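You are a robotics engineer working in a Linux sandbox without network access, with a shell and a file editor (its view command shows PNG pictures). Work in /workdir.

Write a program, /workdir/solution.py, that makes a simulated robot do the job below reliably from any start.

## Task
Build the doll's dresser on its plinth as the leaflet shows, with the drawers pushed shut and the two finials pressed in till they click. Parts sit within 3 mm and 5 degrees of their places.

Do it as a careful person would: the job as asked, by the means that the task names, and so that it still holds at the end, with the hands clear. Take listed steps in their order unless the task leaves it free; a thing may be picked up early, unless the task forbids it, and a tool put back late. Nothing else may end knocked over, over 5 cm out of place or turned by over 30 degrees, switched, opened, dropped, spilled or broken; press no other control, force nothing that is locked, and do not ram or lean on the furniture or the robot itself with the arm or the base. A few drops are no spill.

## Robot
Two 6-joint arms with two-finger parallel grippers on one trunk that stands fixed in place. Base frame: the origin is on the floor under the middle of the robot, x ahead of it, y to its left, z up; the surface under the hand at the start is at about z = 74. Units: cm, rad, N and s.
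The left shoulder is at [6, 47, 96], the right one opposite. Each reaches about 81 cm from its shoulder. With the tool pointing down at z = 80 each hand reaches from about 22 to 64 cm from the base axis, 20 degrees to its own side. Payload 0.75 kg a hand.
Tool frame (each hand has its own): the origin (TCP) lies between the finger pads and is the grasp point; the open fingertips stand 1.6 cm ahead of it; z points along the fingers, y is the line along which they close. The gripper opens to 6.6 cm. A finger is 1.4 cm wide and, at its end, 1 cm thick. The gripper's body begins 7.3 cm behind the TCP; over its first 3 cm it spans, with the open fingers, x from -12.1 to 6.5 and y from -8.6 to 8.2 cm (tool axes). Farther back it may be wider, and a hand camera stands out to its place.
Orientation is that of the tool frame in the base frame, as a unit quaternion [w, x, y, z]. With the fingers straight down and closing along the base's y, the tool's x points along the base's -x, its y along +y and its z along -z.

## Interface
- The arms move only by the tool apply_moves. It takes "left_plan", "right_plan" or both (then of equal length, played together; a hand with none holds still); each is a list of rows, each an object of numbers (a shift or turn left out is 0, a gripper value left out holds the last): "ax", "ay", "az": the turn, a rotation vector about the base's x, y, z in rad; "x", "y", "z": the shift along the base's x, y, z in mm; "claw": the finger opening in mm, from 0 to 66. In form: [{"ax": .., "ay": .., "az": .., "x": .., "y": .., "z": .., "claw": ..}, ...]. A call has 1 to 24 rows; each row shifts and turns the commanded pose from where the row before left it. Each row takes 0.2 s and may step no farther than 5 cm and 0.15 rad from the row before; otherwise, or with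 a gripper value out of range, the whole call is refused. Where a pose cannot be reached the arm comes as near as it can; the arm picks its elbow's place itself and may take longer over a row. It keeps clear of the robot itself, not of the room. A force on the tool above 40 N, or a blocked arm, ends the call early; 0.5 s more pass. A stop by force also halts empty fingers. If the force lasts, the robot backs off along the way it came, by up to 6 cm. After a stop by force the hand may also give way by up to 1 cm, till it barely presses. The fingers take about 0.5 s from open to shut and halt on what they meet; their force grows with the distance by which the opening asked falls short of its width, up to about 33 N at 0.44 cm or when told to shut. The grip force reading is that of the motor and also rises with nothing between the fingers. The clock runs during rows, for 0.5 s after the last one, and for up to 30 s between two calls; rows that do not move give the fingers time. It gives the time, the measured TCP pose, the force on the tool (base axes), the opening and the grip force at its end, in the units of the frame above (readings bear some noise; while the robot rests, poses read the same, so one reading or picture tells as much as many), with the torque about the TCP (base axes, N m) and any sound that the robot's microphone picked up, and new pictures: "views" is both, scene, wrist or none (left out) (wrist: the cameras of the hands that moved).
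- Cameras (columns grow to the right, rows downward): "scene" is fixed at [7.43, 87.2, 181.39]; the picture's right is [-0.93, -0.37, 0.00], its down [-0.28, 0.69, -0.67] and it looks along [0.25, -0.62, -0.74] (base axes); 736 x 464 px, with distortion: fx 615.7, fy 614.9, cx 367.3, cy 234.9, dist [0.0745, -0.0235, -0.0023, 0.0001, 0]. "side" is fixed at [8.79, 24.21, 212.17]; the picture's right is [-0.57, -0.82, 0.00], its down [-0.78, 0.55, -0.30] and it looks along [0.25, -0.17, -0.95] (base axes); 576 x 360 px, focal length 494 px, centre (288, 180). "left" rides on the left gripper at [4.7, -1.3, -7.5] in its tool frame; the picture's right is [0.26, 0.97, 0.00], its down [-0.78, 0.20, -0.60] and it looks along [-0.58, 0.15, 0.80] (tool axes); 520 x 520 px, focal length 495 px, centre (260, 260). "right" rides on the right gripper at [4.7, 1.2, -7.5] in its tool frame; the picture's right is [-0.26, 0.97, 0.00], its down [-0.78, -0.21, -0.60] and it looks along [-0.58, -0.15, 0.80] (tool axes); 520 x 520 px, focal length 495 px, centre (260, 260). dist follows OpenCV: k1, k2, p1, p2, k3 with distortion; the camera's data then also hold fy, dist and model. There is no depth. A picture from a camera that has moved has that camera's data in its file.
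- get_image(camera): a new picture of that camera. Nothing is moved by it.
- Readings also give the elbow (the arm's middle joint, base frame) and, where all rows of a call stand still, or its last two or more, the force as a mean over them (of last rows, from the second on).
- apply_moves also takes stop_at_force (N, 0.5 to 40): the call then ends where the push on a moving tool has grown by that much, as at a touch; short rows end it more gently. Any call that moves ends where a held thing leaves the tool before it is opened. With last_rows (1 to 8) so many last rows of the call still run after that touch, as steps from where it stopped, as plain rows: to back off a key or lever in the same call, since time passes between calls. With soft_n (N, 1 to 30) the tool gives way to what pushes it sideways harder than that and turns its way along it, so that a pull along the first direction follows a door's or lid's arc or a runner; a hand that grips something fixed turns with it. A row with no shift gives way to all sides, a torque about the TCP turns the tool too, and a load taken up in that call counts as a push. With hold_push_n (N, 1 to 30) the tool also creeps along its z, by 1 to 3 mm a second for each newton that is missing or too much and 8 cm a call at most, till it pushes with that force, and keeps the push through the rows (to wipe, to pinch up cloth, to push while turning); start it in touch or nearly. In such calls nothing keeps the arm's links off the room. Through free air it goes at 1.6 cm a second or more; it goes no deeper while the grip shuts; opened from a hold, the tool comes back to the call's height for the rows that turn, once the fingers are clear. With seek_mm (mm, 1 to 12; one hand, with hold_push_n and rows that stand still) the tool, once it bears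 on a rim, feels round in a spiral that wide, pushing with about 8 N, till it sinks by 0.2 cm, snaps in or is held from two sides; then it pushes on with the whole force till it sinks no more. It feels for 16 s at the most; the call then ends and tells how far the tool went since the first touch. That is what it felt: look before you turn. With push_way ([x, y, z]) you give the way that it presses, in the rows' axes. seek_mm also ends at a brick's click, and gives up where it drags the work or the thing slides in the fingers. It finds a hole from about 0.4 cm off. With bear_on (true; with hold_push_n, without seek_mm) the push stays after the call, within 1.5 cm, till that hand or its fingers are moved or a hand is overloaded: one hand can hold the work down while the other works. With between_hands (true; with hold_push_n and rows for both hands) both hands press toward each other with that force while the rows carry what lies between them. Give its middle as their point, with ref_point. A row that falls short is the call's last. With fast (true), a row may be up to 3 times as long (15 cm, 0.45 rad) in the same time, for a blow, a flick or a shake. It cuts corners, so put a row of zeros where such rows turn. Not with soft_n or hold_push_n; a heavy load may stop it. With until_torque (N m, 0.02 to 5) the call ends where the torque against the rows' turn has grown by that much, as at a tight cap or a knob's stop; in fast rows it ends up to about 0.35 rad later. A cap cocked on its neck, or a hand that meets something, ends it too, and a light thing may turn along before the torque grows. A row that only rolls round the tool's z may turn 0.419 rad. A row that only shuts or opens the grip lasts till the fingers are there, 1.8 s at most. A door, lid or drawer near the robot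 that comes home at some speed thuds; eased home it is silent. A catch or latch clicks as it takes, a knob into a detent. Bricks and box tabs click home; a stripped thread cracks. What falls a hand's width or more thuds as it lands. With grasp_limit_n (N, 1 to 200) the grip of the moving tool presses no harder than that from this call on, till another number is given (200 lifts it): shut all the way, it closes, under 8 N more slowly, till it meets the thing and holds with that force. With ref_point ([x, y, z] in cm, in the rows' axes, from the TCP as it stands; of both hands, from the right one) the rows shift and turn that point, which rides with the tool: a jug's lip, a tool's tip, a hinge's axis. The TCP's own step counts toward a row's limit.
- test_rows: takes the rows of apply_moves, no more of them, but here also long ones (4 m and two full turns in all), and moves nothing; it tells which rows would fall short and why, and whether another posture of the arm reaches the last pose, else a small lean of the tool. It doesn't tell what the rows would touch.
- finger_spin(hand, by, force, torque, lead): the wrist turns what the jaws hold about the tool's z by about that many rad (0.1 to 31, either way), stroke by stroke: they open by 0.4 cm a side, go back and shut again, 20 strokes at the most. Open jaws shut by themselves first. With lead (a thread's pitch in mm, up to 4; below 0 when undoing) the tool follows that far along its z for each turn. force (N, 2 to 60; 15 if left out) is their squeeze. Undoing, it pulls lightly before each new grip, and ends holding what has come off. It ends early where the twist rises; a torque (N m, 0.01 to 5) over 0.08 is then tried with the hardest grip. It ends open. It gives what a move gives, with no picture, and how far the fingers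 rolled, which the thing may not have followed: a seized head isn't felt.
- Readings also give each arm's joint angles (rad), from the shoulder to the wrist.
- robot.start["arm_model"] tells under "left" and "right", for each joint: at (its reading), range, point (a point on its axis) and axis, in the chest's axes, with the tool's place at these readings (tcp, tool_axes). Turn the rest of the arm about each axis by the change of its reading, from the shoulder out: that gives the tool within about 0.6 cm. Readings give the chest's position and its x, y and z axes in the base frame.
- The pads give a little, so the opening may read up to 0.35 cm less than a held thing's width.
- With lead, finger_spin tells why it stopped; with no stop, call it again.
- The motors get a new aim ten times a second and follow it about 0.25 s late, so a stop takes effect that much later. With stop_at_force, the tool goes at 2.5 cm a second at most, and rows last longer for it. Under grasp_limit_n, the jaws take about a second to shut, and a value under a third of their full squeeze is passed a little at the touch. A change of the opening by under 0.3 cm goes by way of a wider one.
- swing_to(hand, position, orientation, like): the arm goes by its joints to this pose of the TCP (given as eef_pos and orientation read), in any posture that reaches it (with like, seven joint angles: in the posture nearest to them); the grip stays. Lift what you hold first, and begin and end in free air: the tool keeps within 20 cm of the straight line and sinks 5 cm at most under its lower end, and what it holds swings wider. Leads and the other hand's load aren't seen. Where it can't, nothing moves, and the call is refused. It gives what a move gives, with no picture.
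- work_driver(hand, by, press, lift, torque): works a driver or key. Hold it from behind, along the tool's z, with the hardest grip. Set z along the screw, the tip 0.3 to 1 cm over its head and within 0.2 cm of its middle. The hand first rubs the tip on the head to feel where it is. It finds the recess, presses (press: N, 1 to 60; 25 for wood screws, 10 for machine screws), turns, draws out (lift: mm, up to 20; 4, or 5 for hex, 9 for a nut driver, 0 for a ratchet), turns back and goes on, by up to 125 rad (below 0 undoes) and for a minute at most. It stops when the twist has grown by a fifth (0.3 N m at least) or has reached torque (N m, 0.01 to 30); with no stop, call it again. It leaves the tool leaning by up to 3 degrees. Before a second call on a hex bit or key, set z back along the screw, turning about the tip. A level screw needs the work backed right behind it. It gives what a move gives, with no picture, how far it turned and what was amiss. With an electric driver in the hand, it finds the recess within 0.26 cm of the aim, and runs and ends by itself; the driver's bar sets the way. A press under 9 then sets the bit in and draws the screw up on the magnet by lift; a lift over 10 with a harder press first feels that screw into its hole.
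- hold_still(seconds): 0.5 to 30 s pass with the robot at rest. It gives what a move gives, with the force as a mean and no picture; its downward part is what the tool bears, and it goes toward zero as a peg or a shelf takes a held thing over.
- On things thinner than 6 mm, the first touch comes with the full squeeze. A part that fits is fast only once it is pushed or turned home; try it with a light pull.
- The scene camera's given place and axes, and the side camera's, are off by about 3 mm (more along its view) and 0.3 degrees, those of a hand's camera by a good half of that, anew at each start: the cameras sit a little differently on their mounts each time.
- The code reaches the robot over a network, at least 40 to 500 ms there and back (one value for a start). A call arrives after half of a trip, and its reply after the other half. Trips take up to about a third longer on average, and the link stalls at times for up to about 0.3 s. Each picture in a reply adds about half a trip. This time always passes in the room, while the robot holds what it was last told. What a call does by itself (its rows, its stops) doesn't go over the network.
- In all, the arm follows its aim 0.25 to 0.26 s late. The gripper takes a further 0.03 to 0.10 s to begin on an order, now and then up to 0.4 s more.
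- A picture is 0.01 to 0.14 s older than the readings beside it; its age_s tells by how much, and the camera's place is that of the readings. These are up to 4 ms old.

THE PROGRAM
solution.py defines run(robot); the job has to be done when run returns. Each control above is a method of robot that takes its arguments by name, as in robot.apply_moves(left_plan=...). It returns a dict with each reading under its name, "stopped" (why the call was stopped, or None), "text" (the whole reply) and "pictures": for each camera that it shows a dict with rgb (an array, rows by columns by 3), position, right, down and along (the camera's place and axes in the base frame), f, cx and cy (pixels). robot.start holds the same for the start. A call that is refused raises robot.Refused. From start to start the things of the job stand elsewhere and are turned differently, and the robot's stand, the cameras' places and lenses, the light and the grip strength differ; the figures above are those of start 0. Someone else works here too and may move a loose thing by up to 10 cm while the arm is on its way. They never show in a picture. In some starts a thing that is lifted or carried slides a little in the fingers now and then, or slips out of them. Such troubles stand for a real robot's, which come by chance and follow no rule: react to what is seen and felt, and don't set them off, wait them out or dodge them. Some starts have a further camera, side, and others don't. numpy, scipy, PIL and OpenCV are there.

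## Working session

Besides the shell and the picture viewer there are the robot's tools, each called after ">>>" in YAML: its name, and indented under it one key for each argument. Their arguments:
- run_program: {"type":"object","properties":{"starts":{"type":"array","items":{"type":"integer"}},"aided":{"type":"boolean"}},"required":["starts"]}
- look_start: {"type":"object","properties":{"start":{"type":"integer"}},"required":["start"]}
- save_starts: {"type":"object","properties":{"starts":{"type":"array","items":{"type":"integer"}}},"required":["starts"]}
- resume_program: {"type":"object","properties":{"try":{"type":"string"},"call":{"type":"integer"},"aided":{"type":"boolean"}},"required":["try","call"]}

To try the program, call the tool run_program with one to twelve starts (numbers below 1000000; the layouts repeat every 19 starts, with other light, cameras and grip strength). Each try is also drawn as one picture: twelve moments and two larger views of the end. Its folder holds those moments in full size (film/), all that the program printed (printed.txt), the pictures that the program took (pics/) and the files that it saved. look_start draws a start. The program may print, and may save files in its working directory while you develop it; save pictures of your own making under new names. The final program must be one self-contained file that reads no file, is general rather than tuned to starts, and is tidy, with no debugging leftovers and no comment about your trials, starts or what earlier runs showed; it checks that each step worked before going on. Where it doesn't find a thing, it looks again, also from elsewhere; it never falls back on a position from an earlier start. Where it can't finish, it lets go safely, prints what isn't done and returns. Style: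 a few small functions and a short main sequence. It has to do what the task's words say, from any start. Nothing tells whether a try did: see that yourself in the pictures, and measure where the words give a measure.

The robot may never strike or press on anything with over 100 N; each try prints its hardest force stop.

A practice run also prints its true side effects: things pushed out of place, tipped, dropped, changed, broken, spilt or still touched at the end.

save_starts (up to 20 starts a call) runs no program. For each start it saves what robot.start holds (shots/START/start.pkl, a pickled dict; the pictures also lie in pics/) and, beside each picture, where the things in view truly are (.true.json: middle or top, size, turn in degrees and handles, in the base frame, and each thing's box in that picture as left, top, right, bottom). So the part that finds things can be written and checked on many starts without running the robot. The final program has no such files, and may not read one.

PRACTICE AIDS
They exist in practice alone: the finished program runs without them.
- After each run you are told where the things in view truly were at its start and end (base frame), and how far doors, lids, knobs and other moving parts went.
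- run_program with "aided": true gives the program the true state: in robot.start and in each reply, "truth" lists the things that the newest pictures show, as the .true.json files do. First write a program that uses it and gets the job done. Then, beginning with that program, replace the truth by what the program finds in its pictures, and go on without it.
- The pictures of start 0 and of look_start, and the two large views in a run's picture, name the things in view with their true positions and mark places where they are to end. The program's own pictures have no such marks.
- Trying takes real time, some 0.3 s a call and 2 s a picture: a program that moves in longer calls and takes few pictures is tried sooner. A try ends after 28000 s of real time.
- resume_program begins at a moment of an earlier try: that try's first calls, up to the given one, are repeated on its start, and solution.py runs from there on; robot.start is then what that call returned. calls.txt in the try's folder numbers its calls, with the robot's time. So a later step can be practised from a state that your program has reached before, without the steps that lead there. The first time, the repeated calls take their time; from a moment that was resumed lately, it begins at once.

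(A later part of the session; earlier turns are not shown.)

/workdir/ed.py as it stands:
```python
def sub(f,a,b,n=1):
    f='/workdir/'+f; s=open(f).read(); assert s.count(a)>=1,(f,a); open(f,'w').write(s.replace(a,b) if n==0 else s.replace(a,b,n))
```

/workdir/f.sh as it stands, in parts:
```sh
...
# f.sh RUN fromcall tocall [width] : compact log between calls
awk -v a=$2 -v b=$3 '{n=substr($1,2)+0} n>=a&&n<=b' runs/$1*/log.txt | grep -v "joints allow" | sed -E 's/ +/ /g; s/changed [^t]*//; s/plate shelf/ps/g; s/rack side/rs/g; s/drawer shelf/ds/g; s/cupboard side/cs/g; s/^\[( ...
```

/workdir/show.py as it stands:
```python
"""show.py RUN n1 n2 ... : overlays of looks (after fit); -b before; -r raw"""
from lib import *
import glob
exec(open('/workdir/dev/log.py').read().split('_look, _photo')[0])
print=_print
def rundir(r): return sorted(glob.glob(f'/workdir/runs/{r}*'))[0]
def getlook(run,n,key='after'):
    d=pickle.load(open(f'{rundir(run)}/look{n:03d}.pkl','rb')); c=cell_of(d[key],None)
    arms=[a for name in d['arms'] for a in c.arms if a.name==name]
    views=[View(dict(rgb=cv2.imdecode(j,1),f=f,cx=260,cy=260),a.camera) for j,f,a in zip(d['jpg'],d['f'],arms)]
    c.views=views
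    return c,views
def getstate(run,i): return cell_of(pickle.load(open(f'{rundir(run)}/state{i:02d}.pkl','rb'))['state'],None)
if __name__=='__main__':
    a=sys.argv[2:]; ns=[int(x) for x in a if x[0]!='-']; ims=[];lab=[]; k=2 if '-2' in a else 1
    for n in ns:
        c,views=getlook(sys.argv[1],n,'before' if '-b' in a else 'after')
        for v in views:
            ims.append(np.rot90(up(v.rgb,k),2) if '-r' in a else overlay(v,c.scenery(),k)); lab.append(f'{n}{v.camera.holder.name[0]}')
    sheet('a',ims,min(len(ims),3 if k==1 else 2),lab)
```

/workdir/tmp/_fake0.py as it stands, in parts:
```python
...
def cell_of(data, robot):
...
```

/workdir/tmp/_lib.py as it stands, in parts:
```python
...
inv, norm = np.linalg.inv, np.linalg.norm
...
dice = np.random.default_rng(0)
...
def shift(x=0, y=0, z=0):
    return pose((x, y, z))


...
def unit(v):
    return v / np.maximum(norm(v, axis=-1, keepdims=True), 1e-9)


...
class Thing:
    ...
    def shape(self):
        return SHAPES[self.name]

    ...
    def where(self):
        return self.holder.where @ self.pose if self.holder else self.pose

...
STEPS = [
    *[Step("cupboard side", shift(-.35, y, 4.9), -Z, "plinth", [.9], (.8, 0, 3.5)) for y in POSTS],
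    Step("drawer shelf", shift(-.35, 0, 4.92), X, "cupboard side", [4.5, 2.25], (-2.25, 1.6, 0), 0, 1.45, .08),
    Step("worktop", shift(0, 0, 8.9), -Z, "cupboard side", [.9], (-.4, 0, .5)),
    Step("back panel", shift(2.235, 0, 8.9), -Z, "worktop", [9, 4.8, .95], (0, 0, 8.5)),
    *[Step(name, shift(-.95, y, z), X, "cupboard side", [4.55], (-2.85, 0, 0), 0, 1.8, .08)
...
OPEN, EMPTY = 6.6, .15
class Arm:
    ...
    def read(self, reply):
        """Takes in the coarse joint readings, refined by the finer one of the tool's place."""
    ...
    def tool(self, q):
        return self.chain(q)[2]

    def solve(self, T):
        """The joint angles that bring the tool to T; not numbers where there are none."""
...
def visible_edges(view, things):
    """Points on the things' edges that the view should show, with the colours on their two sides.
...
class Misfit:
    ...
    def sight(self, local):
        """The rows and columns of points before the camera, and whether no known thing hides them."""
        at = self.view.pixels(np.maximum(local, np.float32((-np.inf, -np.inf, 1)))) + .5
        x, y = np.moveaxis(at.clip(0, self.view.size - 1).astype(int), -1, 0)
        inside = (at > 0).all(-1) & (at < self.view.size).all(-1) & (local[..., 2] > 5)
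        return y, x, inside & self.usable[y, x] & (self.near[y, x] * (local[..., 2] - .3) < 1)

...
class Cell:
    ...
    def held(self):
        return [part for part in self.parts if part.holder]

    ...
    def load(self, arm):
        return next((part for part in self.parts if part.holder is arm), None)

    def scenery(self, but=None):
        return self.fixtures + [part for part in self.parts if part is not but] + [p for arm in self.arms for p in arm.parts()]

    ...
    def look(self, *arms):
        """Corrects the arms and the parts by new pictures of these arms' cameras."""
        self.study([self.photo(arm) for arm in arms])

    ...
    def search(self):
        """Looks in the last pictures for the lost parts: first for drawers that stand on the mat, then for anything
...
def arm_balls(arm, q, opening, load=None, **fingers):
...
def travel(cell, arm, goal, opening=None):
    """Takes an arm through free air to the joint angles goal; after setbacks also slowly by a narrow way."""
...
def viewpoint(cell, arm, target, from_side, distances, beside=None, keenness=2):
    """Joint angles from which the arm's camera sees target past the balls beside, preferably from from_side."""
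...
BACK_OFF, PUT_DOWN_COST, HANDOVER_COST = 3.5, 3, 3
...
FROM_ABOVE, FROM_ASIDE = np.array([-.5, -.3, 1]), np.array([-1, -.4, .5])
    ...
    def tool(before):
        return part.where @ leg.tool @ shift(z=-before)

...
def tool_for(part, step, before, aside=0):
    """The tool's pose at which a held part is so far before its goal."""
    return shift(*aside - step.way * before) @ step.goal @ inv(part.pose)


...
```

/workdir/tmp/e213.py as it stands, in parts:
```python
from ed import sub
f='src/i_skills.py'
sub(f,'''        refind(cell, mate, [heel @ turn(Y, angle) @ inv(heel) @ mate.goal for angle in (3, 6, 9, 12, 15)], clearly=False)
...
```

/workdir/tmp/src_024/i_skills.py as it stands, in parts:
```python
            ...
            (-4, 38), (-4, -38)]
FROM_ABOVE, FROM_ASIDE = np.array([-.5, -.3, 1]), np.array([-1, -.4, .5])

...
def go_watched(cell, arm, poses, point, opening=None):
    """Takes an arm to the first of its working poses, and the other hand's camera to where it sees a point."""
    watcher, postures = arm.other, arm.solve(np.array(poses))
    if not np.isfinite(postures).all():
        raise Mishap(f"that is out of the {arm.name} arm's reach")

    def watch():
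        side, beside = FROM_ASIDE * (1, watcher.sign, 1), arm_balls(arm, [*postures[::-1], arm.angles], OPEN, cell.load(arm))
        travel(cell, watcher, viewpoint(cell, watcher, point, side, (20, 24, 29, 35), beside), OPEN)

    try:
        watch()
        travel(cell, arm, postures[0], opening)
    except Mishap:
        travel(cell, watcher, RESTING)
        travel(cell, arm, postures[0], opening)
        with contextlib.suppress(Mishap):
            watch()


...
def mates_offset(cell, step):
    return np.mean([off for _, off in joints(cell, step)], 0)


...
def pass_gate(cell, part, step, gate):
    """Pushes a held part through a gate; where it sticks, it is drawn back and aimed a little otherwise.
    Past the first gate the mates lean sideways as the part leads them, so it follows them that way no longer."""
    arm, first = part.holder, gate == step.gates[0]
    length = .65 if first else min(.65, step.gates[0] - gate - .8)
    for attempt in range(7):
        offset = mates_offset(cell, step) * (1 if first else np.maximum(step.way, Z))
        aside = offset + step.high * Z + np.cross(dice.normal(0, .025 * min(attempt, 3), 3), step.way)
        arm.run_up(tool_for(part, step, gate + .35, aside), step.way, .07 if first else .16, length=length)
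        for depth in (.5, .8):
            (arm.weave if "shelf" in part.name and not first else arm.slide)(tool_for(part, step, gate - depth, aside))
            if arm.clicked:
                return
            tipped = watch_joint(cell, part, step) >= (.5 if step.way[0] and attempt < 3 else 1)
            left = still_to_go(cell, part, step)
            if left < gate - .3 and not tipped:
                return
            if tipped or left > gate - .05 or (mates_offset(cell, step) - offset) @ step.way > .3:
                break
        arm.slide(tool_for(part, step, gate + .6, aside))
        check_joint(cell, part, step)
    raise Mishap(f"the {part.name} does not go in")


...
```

```bash
cd /workdir && cat > tmp/t112.py <<'EOF'
import sys,time,os,re; sys.path.insert(0,'/workdir')
from show import *
for r in sorted(glob.glob('runs/02[1-9]_*')):
    if not os.path.exists(r+'/log.txt'): continue
    L=open(r+'/log.txt').read().split('\n'); on=None; ns=[]
    for l in L:
        if '] fit_in finial' in l and '-4' not in l: on=True; ns=[]
        m=re.search(r' look(\d+) ',l)
        if on and m: ns.append(int(m.group(1)))
        if on and ('let_go' in l or 'PRINT' in l) and ns:
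            on=None; out=''; p0=None
            for n in ns[:4]+ns[4:][-1:]:
                d=pickle.load(open(f'{r}/look{n:03d}.pkl','rb')); c=cell_of(d['after'],None); b=cell_of(d['before'],None)
                if not c.held: break
                p=c.held[0]; p0=b.held[0].pose if p0 is None else p0
                kit=c.arms[0].kit[:3,3]; o=np.array([54+5*round((kit[0]-54)/5),7.5+5*round((kit[1]-7.5)/5),76.5])
                t=[t for t in d['truth'] if t['name']=='finial']
                if not t: continue
                s=unit(p.where[:3,3]-p.holder.camera.where[:3,3]); e=np.array(t[0]['centre'])-o-p.where[:3,3]
                out+=f" | err {10*e@s:+.1f} (perp {10*norm(np.cross(e,s)):.1f}) hand {10*(p.holder.where[:3,:3]@(p.pose-p0)[:3,3])@s:+.1f}"
            print(r[5:],p.holder.name[0],out)
            if 'PRINT' in l: break
EOF
python3 tmp/t112.py
```

```text
022_start58 r  | err +1.0 (perp 1.0) hand +0.4 | err +0.4 (perp 0.5) hand +0.7
022_start59 r  | err +0.7 (perp 0.9) hand -1.7 | err -0.1 (perp 0.4) hand -1.6
022_start60 l  | err +2.2 (perp 1.4) hand +0.3 | err +1.3 (perp 1.0) hand +0.3 | err +0.9 (perp 0.9) hand +0.5 | err +0.2 (perp 1.0) hand +0.6
022_start61 l  | err +2.2 (perp 0.2) hand +0.3 | err +1.9 (perp 0.7) hand +0.3 | err +1.9 (perp 0.2) hand +0.3 | err +1.7 (perp 0.3) hand +0.4 | err +1.1 (perp 0.7) hand +0.8
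022_start62 r  | err -0.3 (perp 0.2) hand -1.8 | err -1.2 (perp 0.9) hand -1.7
022_start64 r  | err +0.0 (perp 0.6) hand +0.1 | err -0.1 (perp 1.0) hand -0.0
022_start66 r  | err +0.4 (perp 0.8) hand -1.1 | err -0.2 (perp 0.9) hand -0.7
022_start72 l  | err +1.6 (perp 0.6) hand -0.2 | err +0.9 (perp 0.7) hand -0.3
022_start75 l  | err +1.4 (perp 0.4) hand +1.5 | err +0.5 (perp 0.7) hand +1.6
023_start80 l  | err +1.4 (perp 0.9) hand -0.1 | err +2.1 (perp 1.3) hand -0.6
023_start94 l  | err +184.4 (perp 324.1) hand +0.5 | err +169.7 (perp 322.9) hand +0.4 | err +172.7 (perp 323.8) hand +0.5 | err +167.8 (perp 322.9) hand +0.4 | err +166.7 (perp 321.4) hand +0.5
024_start102 r  | err -0.1 (perp 1.3) hand -1.1 | err +0.4 (perp 1.8) hand -1.2
024_start103 r  | err +1.1 (perp 0.5) hand -0.2 | err +0.8 (perp 1.1) hand -0.4
024_start104 r  | err +0.6 (perp 0.5) hand -1.0 | err +0.7 (perp 0.2) hand -0.9
024_start110 l  | err +3.0 (perp 0.5) hand -0.7 | err +3.0 (perp 0.4) hand -0.6 | err +3.7 (perp 0.1) hand -0.8 | err +3.6 (perp 0.3) hand -0.6 | err +4.0 (perp 0.6) hand -0.5
024_start111 r  | err +0.8 (perp 0.9) hand -0.9 | err +0.3 (perp 0.2) hand -1.3
024_start113 l  | err +2.5 (perp 0.5) hand +0.6 | err +1.4 (perp 0.3) hand +0.5
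024_start95 r  | err +0.2 (perp 0.5) hand -0.6 | err +1.2 (perp 0.8) hand -0.8
024_start96 r  | err +0.1 (perp 1.3) hand -0.2 | err +0.9 (perp 1.0) hand -0.4
024_start97 r  | err +1.0 (perp 0.5) hand -0.5 | err +0.5 (perp 0.1) hand -0.7 | err +0.7 (perp 0.5) hand -1.0 | err +1.3 (perp 0.3) hand -0.8
024_start98 l  | err +1.7 (perp 7.6) hand -0.1
024_start99 l  | err +1.3 (perp 0.7) hand +0.3 | err +1.1 (perp 0.6) hand +0.4 | err +1.3 (perp 0.2) hand +0.2 | err +1.4 (perp 0.4) hand +0.3 | err +0.8 (perp 0.8) hand +0.8
```

```bash
cd /workdir && cat > tmp/t113.py <<'EOF'
import sys,time,os,re; sys.path.insert(0,'/workdir')
from show import *
for r in sorted(glob.glob('runs/02[24]_*')):
    L=open(r+'/log.txt').read().split('\n'); on=None; done=set()
    for l in L:
        if '] fit_in finial' in l: on=-1 if '-4' in l else -2
        m=re.search(r' look(\d+) ',l)
        if on and m:
            n=int(m.group(1)); k=on; on=None
            if k in done or (k==-1 and int(r.split('start')[1])%3): continue
            done.add(k)
            c,views=getlook(r[5:],n,'after'); part=c.held[0]; arm=part.holder; w=arm.other; step=STEPS[k]
            last=tool_for(part,step,step.short); mouth=step.goal[:3,3]+step.way*((part.shape.starts@step.way).max()-step.gates[0])
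            postures=arm.solve(np.array([tool_for(part,step,step.gates[0]+1.2),last@shift(z=-BACK_OFF),last]))
            beside=arm_balls(arm,[*postures[::-1],arm.angles],OPEN,part); v=[v for v in views if v.camera.holder is w][0]; s=''
            for side,keen in ((FROM_ASIDE,2),((-.6,-1,.1),2),((-.6,-1,.1),4),((-.7,-1,.2),5)):
                q=viewpoint(c,w,mouth,np.multiply(side,(1,w.sign,1)),(20,24,29,35),beside,keenness=keen); w.reading=q-w.error[:6]; w.where=w.tool(q)
                things=c.scenery(); e=visible_edges(v,things)
                s+=f" | {(w.camera.where[:3,3]-part.where[:3,3]).round(0)} {(e.owner==things.index(part)).sum()}/{len(e.owner)}"
            print(r[5:],k,arm.name[0],s)
EOF
python3 tmp/t113.py
```

```text
022_start58 -2 r  | [-8. 15. 14.] 8/634 | [-5. 19.  1.] 16/900 | [-5. 19.  1.] 16/900 | [-12.  21.   1.] 21/1142
022_start59 -2 r  | [-12.  12.   8.] 16/1118 | [-10.  17.   0.] 24/760 | [-10.  17.   0.] 24/760 | [-10.  17.   0.] 24/760
022_start60 -2 l  | [-14.  -8.  21.] 4/497 | [-14.  -8.  21.] 4/497 | [ -6. -21.   6.] 14/839 | [ -6. -21.   6.] 14/839
022_start60 -1 r  | [-17.  17.   1.] 12/1248 | [-17.  17.   1.] 12/1248 | [-17.  17.   1.] 12/1248 | [-17.  17.   1.] 12/1248
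022_start61 -2 l  | [-30. -17.   3.] 9/1152 | [-20. -20.   2.] 7/1104 | [-14. -25.   2.] 9/995 | [-14. -25.   2.] 9/995
022_start62 -2 r  | [-9. 16.  4.] 24/1081 | [-9. 16.  4.] 24/1081 | [-10.  17.   0.] 26/1025 | [-10.  17.   0.] 26/1025
022_start64 -2 r  | [-20.  11.   1.] 17/1045 | [-5. 19.  0.] 14/789 | [-5. 19.  0.] 14/789 | [-12.  20.   1.] 13/985
022_start66 -2 r  | [-9. 16.  5.] 16/1076 | [-9. 16.  5.] 16/1076 | [-10.  17.   1.] 22/1002 | [-10.  17.   1.] 22/1002
022_start66 -1 r  | [-20.  12.   1.] 13/1063 | [-12.  21.   1.] 15/1000 | [-12.  21.   1.] 15/1000 | [-12.  21.   1.] 15/1000
022_start72 -2 l  | [-11. -11.  22.] 3/593 | [-11. -11.  22.] 3/593 | [ -6. -22.   6.] 12/819 | [ -6. -22.   6.] 12/819
022_start72 -1 r  | [-17.  16.   1.] 14/1194 | [-17.  16.   1.] 14/1194 | [-17.  16.   1.] 14/1194 | [-17.  16.   1.] 14/1194
022_start75 -2 l  | [-13.  -8.  22.] 6/514 | [-13.  -8.  22.] 6/514 | [ -6. -21.   6.] 14/859 | [ -6. -21.   6.] 14/859
022_start75 -1 r  | [-14.  14.  10.] 10/1294 | [-14.  14.  10.] 10/1294 | [-12.  20.   1.] 16/1112 | [-12.  20.   1.] 16/1112
024_start102 -2 r  | [-20.  12.   1.] 15/1063 | [-10.  17.   1.] 12/1013 | [-10.  17.   1.] 12/1013 | [-10.  17.   1.] 12/1013
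024_start102 -1 r  | [-17.  10.   1.] 28/916 | [-10.  17.   1.] 28/882 | [-10.  17.   1.] 28/882 | [-10.  17.   1.] 28/882
024_start103 -2 r  | [-14.  14.  11.] 2/1393 | [-5. 19.  1.] 11/775 | [-5. 19.  1.] 11/775 | [-12.  20.   1.] 15/989
024_start104 -2 r  | [-12.  12.   9.] 16/1163 | [-10.  17.   1.] 31/786 | [-10.  17.   1.] 31/786 | [-10.  17.   1.] 31/786
024_start110 -2 l  | [-11. -11.  21.] 4/594 | [-11. -11.  21.] 4/594 | [ -6. -22.   6.] 14/744 | [ -6. -22.   6.] 14/744
024_start111 -2 r  | [-20.  12.   1.] 15/1030 | [-5. 19.  1.] 17/793 | [-5. 19.  1.] 17/793 | [-10.  17.   1.] 16/1018
024_start111 -1 r  | [-20.  12.   1.] 21/974 | [-10.  17.   0.] 27/834 | [-10.  17.   0.] 27/834 | [-10.  17.   0.] 27/834
024_start113 -2 l  | [-13.  -8.  22.] 6/508 | [-13.  -8.  22.] 6/508 | [ -6. -22.   6.] 9/841 | [ -6. -22.   6.] 9/841
024_start95 -2 r  | [-14.  14.  11.] 0/1376 | [-5. 19.  1.] 11/820 | [-5. 19.  1.] 11/820 | [-10.  17.   1.] 19/1032
024_start96 -2 r  | [-17.  17.  13.] 0/1178 | [-5. 19.  1.] 14/804 | [-5. 19.  1.] 14/804 | [-12.  21.   1.] 10/987
024_start96 -1 r  | [-12.  12.   8.] 15/1249 | [-9. 16.  4.] 28/998 | [-9. 16.  4.] 28/998 | [-9. 16.  4.] 28/998
024_start97 -2 r  | [-12.  12.   8.] 18/1199 | [-10.  17.   1.] 31/779 | [-10.  17.   1.] 31/779 | [-10.  17.   1.] 31/779
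024_start98 -2 l  | [-14.  -8.  21.] 5/500 | [-14.  -8.  21.] 5/500 | [ -6. -22.   6.] 11/771 | [ -6. -22.   6.] 11/771
024_start99 -2 l  | [-30. -17.   3.] 11/1166 | [-14. -24.   2.] 9/1029 | [-14. -24.   2.] 9/1029 | [-14. -24.   2.] 9/1029
024_start99 -1 r  | [-17.  17.   2.] 14/1228 | [-17.  17.   2.] 14/1228 | [-17.  17.   2.] 14/1228 | [-17.  17.   2.] 14/1228
```

```bash
cd /workdir && cat > tmp/e215.py <<'EOF'
from ed import sub
f='src/i_skills.py'
sub(f,'''FROM_ABOVE, FROM_ASIDE = np.array([-.5, -.3, 1]), np.array([-1, -.4, .5])''','''FROM_ABOVE, FROM_ASIDE, FROM_LEVEL = np.array([(-.5, -.3, 1), (-1, -.4, .5), (-.7, -1, .2)])''')
sub(f,'''    """Takes an arm to the first of its working poses, and the other hand's camera to where it sees a point."""
    watcher, postures = arm.other, arm.solve(np.array(poses))
''','''    """Takes an arm to the first of its working poses, and the other hand's camera to where it sees a point.
    A held finial shows past the fingers only to a level look."""
    watcher, load, postures = arm.other, cell.load(arm), arm.solve(np.array(poses))
    side, keenness = (FROM_LEVEL, 5) if load and load.name == "finial" else (FROM_ASIDE, 2)
''')
sub(f,'''        side, beside = FROM_ASIDE * (1, watcher.sign, 1), arm_balls(arm, [*postures[::-1], arm.angles], OPEN, cell.load(arm))
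        travel(cell, watcher, viewpoint(cell, watcher, point, side, (20, 24, 29, 35), beside), OPEN)
''','''        beside = arm_balls(arm, [*postures[::-1], arm.angles], OPEN, load)
        view = viewpoint(cell, watcher, point, side * (1, watcher.sign, 1), (20, 24, 29, 35), beside, keenness)
        travel(cell, watcher, view, OPEN)
''')
sub(f,'''    """Pushes a held part through a gate; where it sticks, it is drawn back and aimed a little otherwise.
    Past the first gate the mates lean sideways as the part leads them, so it follows them that way no longer."""''',
'''    """Pushes a held part through a gate; where it sticks, it is drawn back and aimed a little otherwise, most so
    along the hand camera's line of sight. Past the first gate the mates lean sideways as the part leads them,
    so it follows them that way no longer."""''')
sub(f,'''    for attempt in range(7):
        offset = mates_offset(cell, step) * (1 if first else np.maximum(step.way, Z))
        aside = offset + step.high * Z + np.cross(dice.normal(0, .025 * min(attempt, 3), 3), step.way)
''','''    sight = first * unit(part.where[:3, 3] - arm.camera.where[:3, 3])
    for attempt, farther in enumerate((0, 0, -.15, .15, 0, -.3, .3)):
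        offset = mates_offset(cell, step) * (1 if first else np.maximum(step.way, Z))
        aside = offset + step.high * Z + (farther * sight + dice.normal(0, .025 * min(attempt, 3), 3)) * (1 - abs(step.way))
''')
EOF
PYTHONPATH=. python3 tmp/e215.py && awk '/=== STEP 12/{f=1} f' runs/024_start100/log.txt | sed -E 's/ +/ /g; s/changed [^t]*//; s/ F \[.*open/ o/' | cut -c1-190 | tail -n +45 | head -70
```

```text
[482 1221s] REFOUND rack side 29/61 -> 59/66 by +1.3 +1.1 +0.7|+0.2 +5.6 -0.5 true-est +0.4 -1.0 +0.1 yaw 0 tilt 6
[482 1221s] REFOUND rack side 36/94 -> 91/99 by +2.4 +0.4 +0.7|+0.6 +5.7 -0.8 true-est -0.2 -0.1 +0.1 yaw 0 tilt 6
[483 1229s] r move -9.7 -3.5 -3.7 miss +0.3 -0.5 -1.4|+0.2 +0.3 -0.2 o 0.49/21.0 
[485 1229s] look87 l -0.1 -0.2 +0.0|-0.0 -0.1 -0.1 r -0.5 -0.5 +0.8|+0.4 -0.1 -0.3 all 753/892
[485 1229s] plate shelf 143/167 togo 3.13 off -30.3 +0.6 -0.1|+0.7 +0.2 -0.2 true-est +0.3 -0.6 -0.4 yaw 0 tilt 1
[485 1229s] REFOUND rack side 21/59 -> 70/77 by +3.3 +1.1 +0.7|-1.1 +6.6 -0.1 true-est +0.1 -0.8 +0.1 yaw 0 tilt 6
[486 1236s] r move +3.8 -0.5 +1.6 miss +0.1 +0.6 +1.2|-0.4 -0.3 +0.4 o 0.49/22.1 
[487 1238s] r move -0.1 -0.6 -1.2 miss +0.3 +0.9 +1.6|+0.0 -0.1 -0.0 o 0.49/22.2 
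[488 1240s] r move -0.3 -0.9 -1.6 miss -0.0 -0.4 -1.1|+0.2 +0.2 -0.1 o 0.49/22.1 
[489 1242s] r move +0.0 +0.4 +1.1 miss +0.2 +0.0 -0.0|+0.1 -0.0 +0.1 o 0.49/21.7 
[490 1244s] r move +8.3 -0.0 +0.0 miss -0.6 +0.0 -0.0|+0.0 +0.1 -0.0 o 0.49/22.5 
[492 1244s] look88 l -0.1 -0.0 +0.2|-0.0 -0.0 +0.0 r -0.0 +0.4 -0.7|+0.1 +0.1 +0.0 all 709/800
[492 1244s] plate shelf 114/141 togo 1.82 off -18.7 +0.3 +0.8|+0.0 +0.1 +0.2 true-est +0.7 -0.3 -0.3 yaw 0 tilt 1
[492 1244s] mate rack side [ 0.8 -6.2 13.4] 54/73 off -1.7 +0.1 -0.2|+0.7 -1.2 -0.2 true-est +1.7 -0.1 +0.2 yaw 0 tilt 0
[492 1244s] pass_gate 1.2
[493 1248s] r move +2.2 -0.2 -0.4 miss +0.2 +0.6 -0.4|+0.0 -0.0 -0.2 o 0.49/21.8 
[495 1259s] r move +8.3 -0.6 +0.4 miss +0.4 -0.9 -0.3|+0.2 +0.3 +0.0 o 0.49/22.3 
[497 1259s] look89 l -0.1 +0.2 -0.3|+0.0 +0.0 +0.0 r +0.1 -0.1 +0.3|+0.0 +0.0 -0.0 all 672/734
[497 1259s] plate shelf 122/129 togo 0.73 off -7.6 -1.2 +0.3|+0.2 +0.1 -0.1 true-est +0.6 +0.2 -0.8 yaw 0 tilt 1
[497 1259s] mate rack side [ 0.8 -6.2 13.4] 56/72 off -0.4 -1.6 +0.1|+1.3 -0.0 -0.2 true-est -0.6 -0.4 -0.1 yaw 0 tilt 2
[497 1259s] mate rack side [ 0.8 6.2 13.4] 76/85 off -0.1 -1.9 +0.0|+2.3 +0.8 -0.3 true-est +0.1 -0.1 -0.0 yaw 0 tilt 3
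[497 1259s] let_go 
[499 1264s] r move -12.0 +0.2 +0.2 miss -0.3 -1.5 -1.8|-0.1 +0.2 +0.0 o 1.61/0.1 
[500 1266s] r move -23.0 +0.4 +0.4 miss -0.3 -1.0 -0.8|-0.2 +0.1 -0.1 o 1.61/0.1 
[500 1266s] seat 
[502 1266s] look90 l +0.0 +0.1 +0.0|+0.0 +0.0 -0.0 r -0.1 -0.0 +0.4|+0.2 +0.1 +0.2 all 937/996
[502 1266s] plate shelf 163/174 togo 0.74 off -7.8 -0.1 -0.3|+0.0 -0.0 +0.0 true-est -0.2 +0.1 -0.2 yaw 0 tilt 0
[502 1266s] press plate shelf 0.0
[506 1272s] look91 l +0.3 +0.3 +0.2|+0.0 -0.0 +0.1 r +0.3 -0.0 -0.5|+0.0 +0.1 +0.1 all 1307/1386
[506 1272s] plate shelf 284/308 togo 0.74 off -7.8 +0.0 -0.4|+0.0 -0.5 +0.1 true-est -0.2 -0.0 -0.1 yaw 0 tilt 0
[507 1276s] r move +18.8 +0.8 +1.5 miss +0.4 +0.5 +1.4|+0.1 +0.0 +0.2 o 0.0/17.7 
[508 1278s] r move -0.4 -0.5 -1.4 miss +0.8 -0.5 -0.5|-0.2 -0.2 +0.0 o 0.0/16.8 
[509 1280s] r move +14.5 +0.4 +0.8 miss -0.7 +0.5 +0.8|+0.0 -0.1 +0.0 o 0.0/17.3 
[510 1282s] r move -10.0 -0.0 +0.0 miss -0.3 +0.6 -1.2|-0.1 -0.2 +0.0 o 0.0/17.0 
[511 1284s] r move -23.3 -1.0 +0.6 miss -0.5 -0.1 -0.6|+0.1 +0.1 -0.2 o 3.52/0.1 
[513 1284s] look92 l -0.1 +0.1 +0.0|+0.0 +0.0 +0.0 r -0.3 +0.2 +0.1|+0.0 +0.0 +0.1 all 1220/1297
[513 1284s] plate shelf 190/218 togo -0.00 off -0.4 +0.0 -0.4|+0.1 +0.0 +0.1 true-est +0.4 -0.0 -0.1 yaw 0 tilt 0
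[513 1284s] === STEP 13 plate shelf
[513 1284s] PRINT Trying again: the plate shelf cannot be brought to its place as it lies.
[513 1284s] recover 
[513 1284s] PRINT Trying again: the plate shelf cannot be brought to its place as it lies.
[513 1284s] recover 
[518 1337s] PRINT Trying again: the plate shelf cannot be brought to its place as it lies.
[518 1337s] recover 
[520 1370s] PRINT Trying again: the plate shelf cannot be brought to its place as it lies.
[520 1370s] recover 
[522 1403s] PRINT Trying again: the plate shelf cannot be brought to its place as it lies.
[522 1403s] recover 
[524 1436s] PRINT Trying again: the plate shelf cannot be brought to its place as it lies.
[524 1436s] recover 
[526 1469s] PRINT Trying again: the plate shelf cannot be brought to its place as it lies.
[526 1469s] recover 
[528 1502s] PRINT Trying again: the plate shelf cannot be brought to its place as it lies.
[528 1502s] stand_clear 
[528 1502s] recover 
[532 1538s] PRINT Not done: plate shelf, cornice, finial, finial.
[532 1538s] real 2809 cpu 748
```

```bash
cd /workdir && grep -n "plate shelf\|PRINT\|STEP\|search\|lay_down\|take " runs/024_start100/log.txt | grep -v "togo" | sed -E 's/ +/ /g' | cut -c1-200 | head -60; cat > tmp/t114.py <<'EOF'
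import sys,pickle,glob
r=sys.argv[1]; name=sys.argv[2]; last=None
for f in sorted(glob.glob(f'runs/{r}/look*.pkl')):
    d=pickle.load(open(f,'rb'))
    now=[(t['centre'],t['yaw'],t['tilt']) for t in d['truth'] if t['name']==name]
    if now and now!=last: print(f[-7:-4],d['calls'],now)
    last=now or last
EOF
python3 tmp/t114.py 024_start100 "plate shelf" | head -20
```

```text
1:[1 0s] === STEP 0 cupboard side
4:[4 5s] search ['blue drawer', 'red drawer'] -> ['red drawer [-5.84 28.44 1.52] [ 0. 1. 20.] true-est +0.4 -1.4 -0.2 yaw 20 tilt 0', 'red drawer [-8.7 4.4 1.53] [ 0. 0. -14.] true-est -0.0 -6.0 -0.3 
7:[7 27s] search ['blue drawer'] -> ['blue drawer [-9.61 -4.95 1.53] [ 0. 0. -149.] true-est +0.1 +2.5 -0.3 yaw 210 tilt 0'] clues []
10:[9 42s] search ['blue drawer'] -> ['blue drawer [-18.38 -6.84 1.53] [-0. 0. 87.] true-est +0.8 -0.6 -0.3 yaw 87 tilt 0'] clues []
11:[9 42s] take cupboard side at [-16.37 17.21 4.6 ] left w0.6 at [-1.2 0. 2.3] z[ 0.67 0. -0.74] cam[-0.7 0. -0.7]
32:[30 90s] === STEP 1 cupboard side
33:[30 90s] take cupboard side at [-16.36 12.5 4.6 ] left w0.6 at [0. 0. 2.3] z[ 0.41 0. -0.91] cam[-0.9 0. -0.4]
55:[52 136s] === STEP 2 cupboard side
56:[52 136s] take cupboard side at [-16.35 21.9 4.6 ] left w0.6 at [0. 0. 2.3] z[ 0.1 0. -0.99] cam[-1. 0. -0.1]
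79:[74 181s] === STEP 3 drawer shelf
80:[74 181s] take red drawer at [-8.68 3.85 1.52] left w5.5 at [0.6 0. 0.5] z[ 0. 0. -1.] cam[-1. 0. -0.]
86:[81 205s] lay_down [-8. 19. 1.53] [[1.0, 0.0, 0.0], [0.0, 1.0, 0.0], [0.0, 0.0, 1.0]]
94:[88 219s] take drawer shelf at [ -3.5 -18.2 1.1] right w4.5 at [ 0. -1.5 0. ] z[ 0. 0.31 -0.95] cam[ 0. -1. -0.3]
129:[125 312s] === STEP 4 worktop
130:[125 312s] take worktop at [ 5.2 -18.18 1.3 ] right w5.8 at [0. 0. 0.] z[ 0. 0.59 -0.81] cam[ 0. -0.8 -0.6]
157:[152 369s] === STEP 5 back panel
158:[152 369s] take back panel at [ 6.79 25.5 8.5 ] left w0.5 at [0. 0. 6.8] z[ 0. -0.67 -0.74] cam[ 0. -0.7 0.7]
193:[187 443s] === STEP 6 red drawer
194:[187 443s] take blue drawer at [-9.64 -4.67 1.52] right w5.5 at [0.6 0. 0.5] z[-0.1 0. -0.99] cam[ 1. 0. -0.1]
200:[195 473s] lay_down [ -6. -30. 1.53] [[-1.0, -0.0, 0.0], [0.0, -1.0, 0.0], [0.0, 0.0, 1.0]]
208:[202 489s] take red drawer at [-8.06 18.96 1.53] left w5.5 at [-1.2 0. 0.5] z[ 0.31 0. -0.95] cam[1. 0. 0.3]
239:[234 571s] === STEP 7 red drawer
240:[234 571s] take red drawer at [-5.84 28.44 1.52] left w5.5 at [0.6 0. 0.5] z[ 0. 0. -1.] cam[1. 0. 0.]
246:[240 593s] lay_down [-11. 2. 1.53] [[1.0, 0.0, 0.0], [0.0, 1.0, 0.0], [0.0, 0.0, 1.0]]
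254:[250 619s] take red drawer at [-10.9 1.96 1.53] left w5.5 at [-1.2 0. 0.5] z[ 0.31 0. -0.95] cam[1. 0. 0.3]
289:[287 700s] === STEP 8 blue drawer
290:[287 700s] take blue drawer at [ -5.9 -30.06 1.53] right w5.5 at [-1.2 0. 0.5] z[ 0.41 0. -0.91] cam[0.9 0. 0.4]
296:[293 720s] PRINT Trying again: the right arm stopped: stopped in row 14 (right hand): the held thing left the tool; the commanded pose is now the measured one.
300:[299 734s] search ['blue drawer'] -> ['blue drawer [ -3.59 -30.06 1.58] [ -2. 0. 178.] true-est -0.1 +0.6 -0.8 yaw 179 tilt 0'] clues []
301:[299 734s] take blue drawer at [-18.38 -6.84 1.53] right w5.5 at [-1.2 0. 0.5] z[ 0.31 0. -0.95] cam[-1. 0. -0.3]
334:[337 833s] === STEP 9 blue drawer
335:[337 833s] take blue drawer at [ -3.6 -30.17 1.58] right w5.5 at [-1.2 0. 0.5] z[ 0.59 0. -0.81] cam[-0.8 0. -0.6]
383:[387 955s] === STEP 10 rack side
384:[387 955s] take rack side at [-16.6 27. 5.1] left w0.6 at [-0.3 0. 2.7] z[ 0.74 0. -0.67] cam[-0.7 0. -0.7]
409:[412 1011s] === STEP 11 rack side
410:[412 1011s] take rack side at [-16.6 31.5 5.1] left w0.6 at [-0.3 0. 2.7] z[ 0.21 0. -0.98] cam[-1. 0. -0.2]
432:[434 1059s] === STEP 12 plate shelf
433:[434 1059s] take plate shelf at [-17.5 -18.2 1.1] right w2.4 at [ 0. -4.8 0. ] z[ 0. 0.1 -0.99] cam[ 0. -1. -0.1]
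435:[437 1071s] plate shelf 245/248 at [-17.55 -18.2 1.1 ] [ 0. -0. -0.1] changed -0.5 -0.0 -0.0|+0.0 -0.0 -0.1 true-est +0.5 +0.0 +0.0 yaw 0 tilt 0
443:[443 1089s] PRINT Trying again: the right arm stopped: stopped in row 11 (right hand): the held thing left the tool; the commanded pose is now the measured one.
447:[448 1099s] search ['plate shelf'] -> ['plate shelf [-15.17 -12.89 0.77] [ 2. 22. -9.] true-est +0.7 -0.1 -0.7 yaw -9 tilt 23'] clues []
448:[448 1099s] take plate shelf at [ 0.91 21.51 1.1 ] left w2.4 at [0. 4.8 0. ] z[ 0. -0.31 -0.95] cam[ 0. -1. 0.3]
450:[451 1121s] plate shelf 150/151 at [ 0.9 21.52 1.1 ] [-0.1 -0. -0. ] changed -0.2 +0.1 -0.0|-0.2 +0.2 +0.0 true-est +0.0 -0.2 +0.0 yaw 0 tilt 0
456:[461 1158s] plate shelf 106/109 at [-14.49 -5.21 10.08] [-10.2 33.5 89.2] changed -1.6 -0.2 +1.5|+0.1 -2.6 -0.2 true-est -0.1 -0.9 -0.8 yaw 87 tilt 32
457:[461 1158s] take plate shelf at [-14.49 -5.21 10.08] right w0.6 at [-0.9 0. 0. ] z[1. 0. 0.] cam[0. 1. 0.]
459:[464 1164s] plate shelf 263/267 at [-14.47 -5.39 10.06] [-8.7 34. 88.6] changed -0.0 +0.0 +0.8|+0.7 -1.3 +0.4 true-est -0.3 -0.1 -0.6 yaw 87 tilt 32
464:[470 1178s] fit_in plate shelf to [ 0.8 0. 12.15]
503:[502 1266s] press plate shelf 0.0
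513:[513 1284s] === STEP 13 plate shelf
514:[513 1284s] PRINT Trying again: the plate shelf cannot be brought to its place as it lies.
516:[513 1284s] PRINT Trying again: the plate shelf cannot be brought to its place as it lies.
518:[518 1337s] PRINT Trying again: the plate shelf cannot be brought to its place as it lies.
520:[520 1370s] PRINT Trying again: the plate shelf cannot be brought to its place as it lies.
522:[522 1403s] PRINT Trying again: the plate shelf cannot be brought to its place as it lies.
524:[524 1436s] PRINT Trying again: the plate shelf cannot be brought to its place as it lies.
526:[526 1469s] PRINT Trying again: the plate shelf cannot be brought to its place as it lies.
528:[528 1502s] PRINT Trying again: the plate shelf cannot be brought to its place as it lies.
531:[532 1538s] PRINT Not done: plate shelf, cornice, finial, finial.
001 4 [([31.5, -15.7, 77.6], -90.0, 0), ([49.9, 24.0, 77.6], -90.0, 0)]
081 448 [([33.9, -10.4, 77.2], -99.0, 23), ([49.9, 24.0, 77.6], -90.0, 0)]
083 461 [([33.9, -10.4, 77.2], -99.0, 23), ([34.5, -2.8, 86.5], -3.0, 32)]
084 464 [([33.9, -10.4, 77.2], -99.0, 23), ([34.5, -2.9, 86.5], -3.0, 32)]
085 478 [([33.9, -10.4, 77.2], -99.0, 23), ([46.5, 2.8, 88.8], -89.0, 0)]
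086 482 [([33.9, -10.4, 77.2], -99.0, 23), ([47.8, 3.0, 89.1], -90.0, 1)]
087 485 [([33.9, -10.4, 77.2], -99.0, 23), ([46.8, 2.5, 88.6], -90.0, 1)]
088 492 [([33.9, -10.4, 77.2], -99.0, 23), ([48.0, 2.5, 88.7], -90.0, 1)]
089 497 [([33.9, -10.4, 77.2], -99.0, 22), ([49.1, 2.4, 88.6], -90.0, 1)]
090 502 [([33.9, -10.4, 77.2], -99.0, 22), ([49.0, 2.5, 88.6], -90.0, 0)]
092 513 [([33.9, -10.4, 77.2], -99.0, 22), ([49.8, 2.5, 88.6], -90.0, 0)]
```

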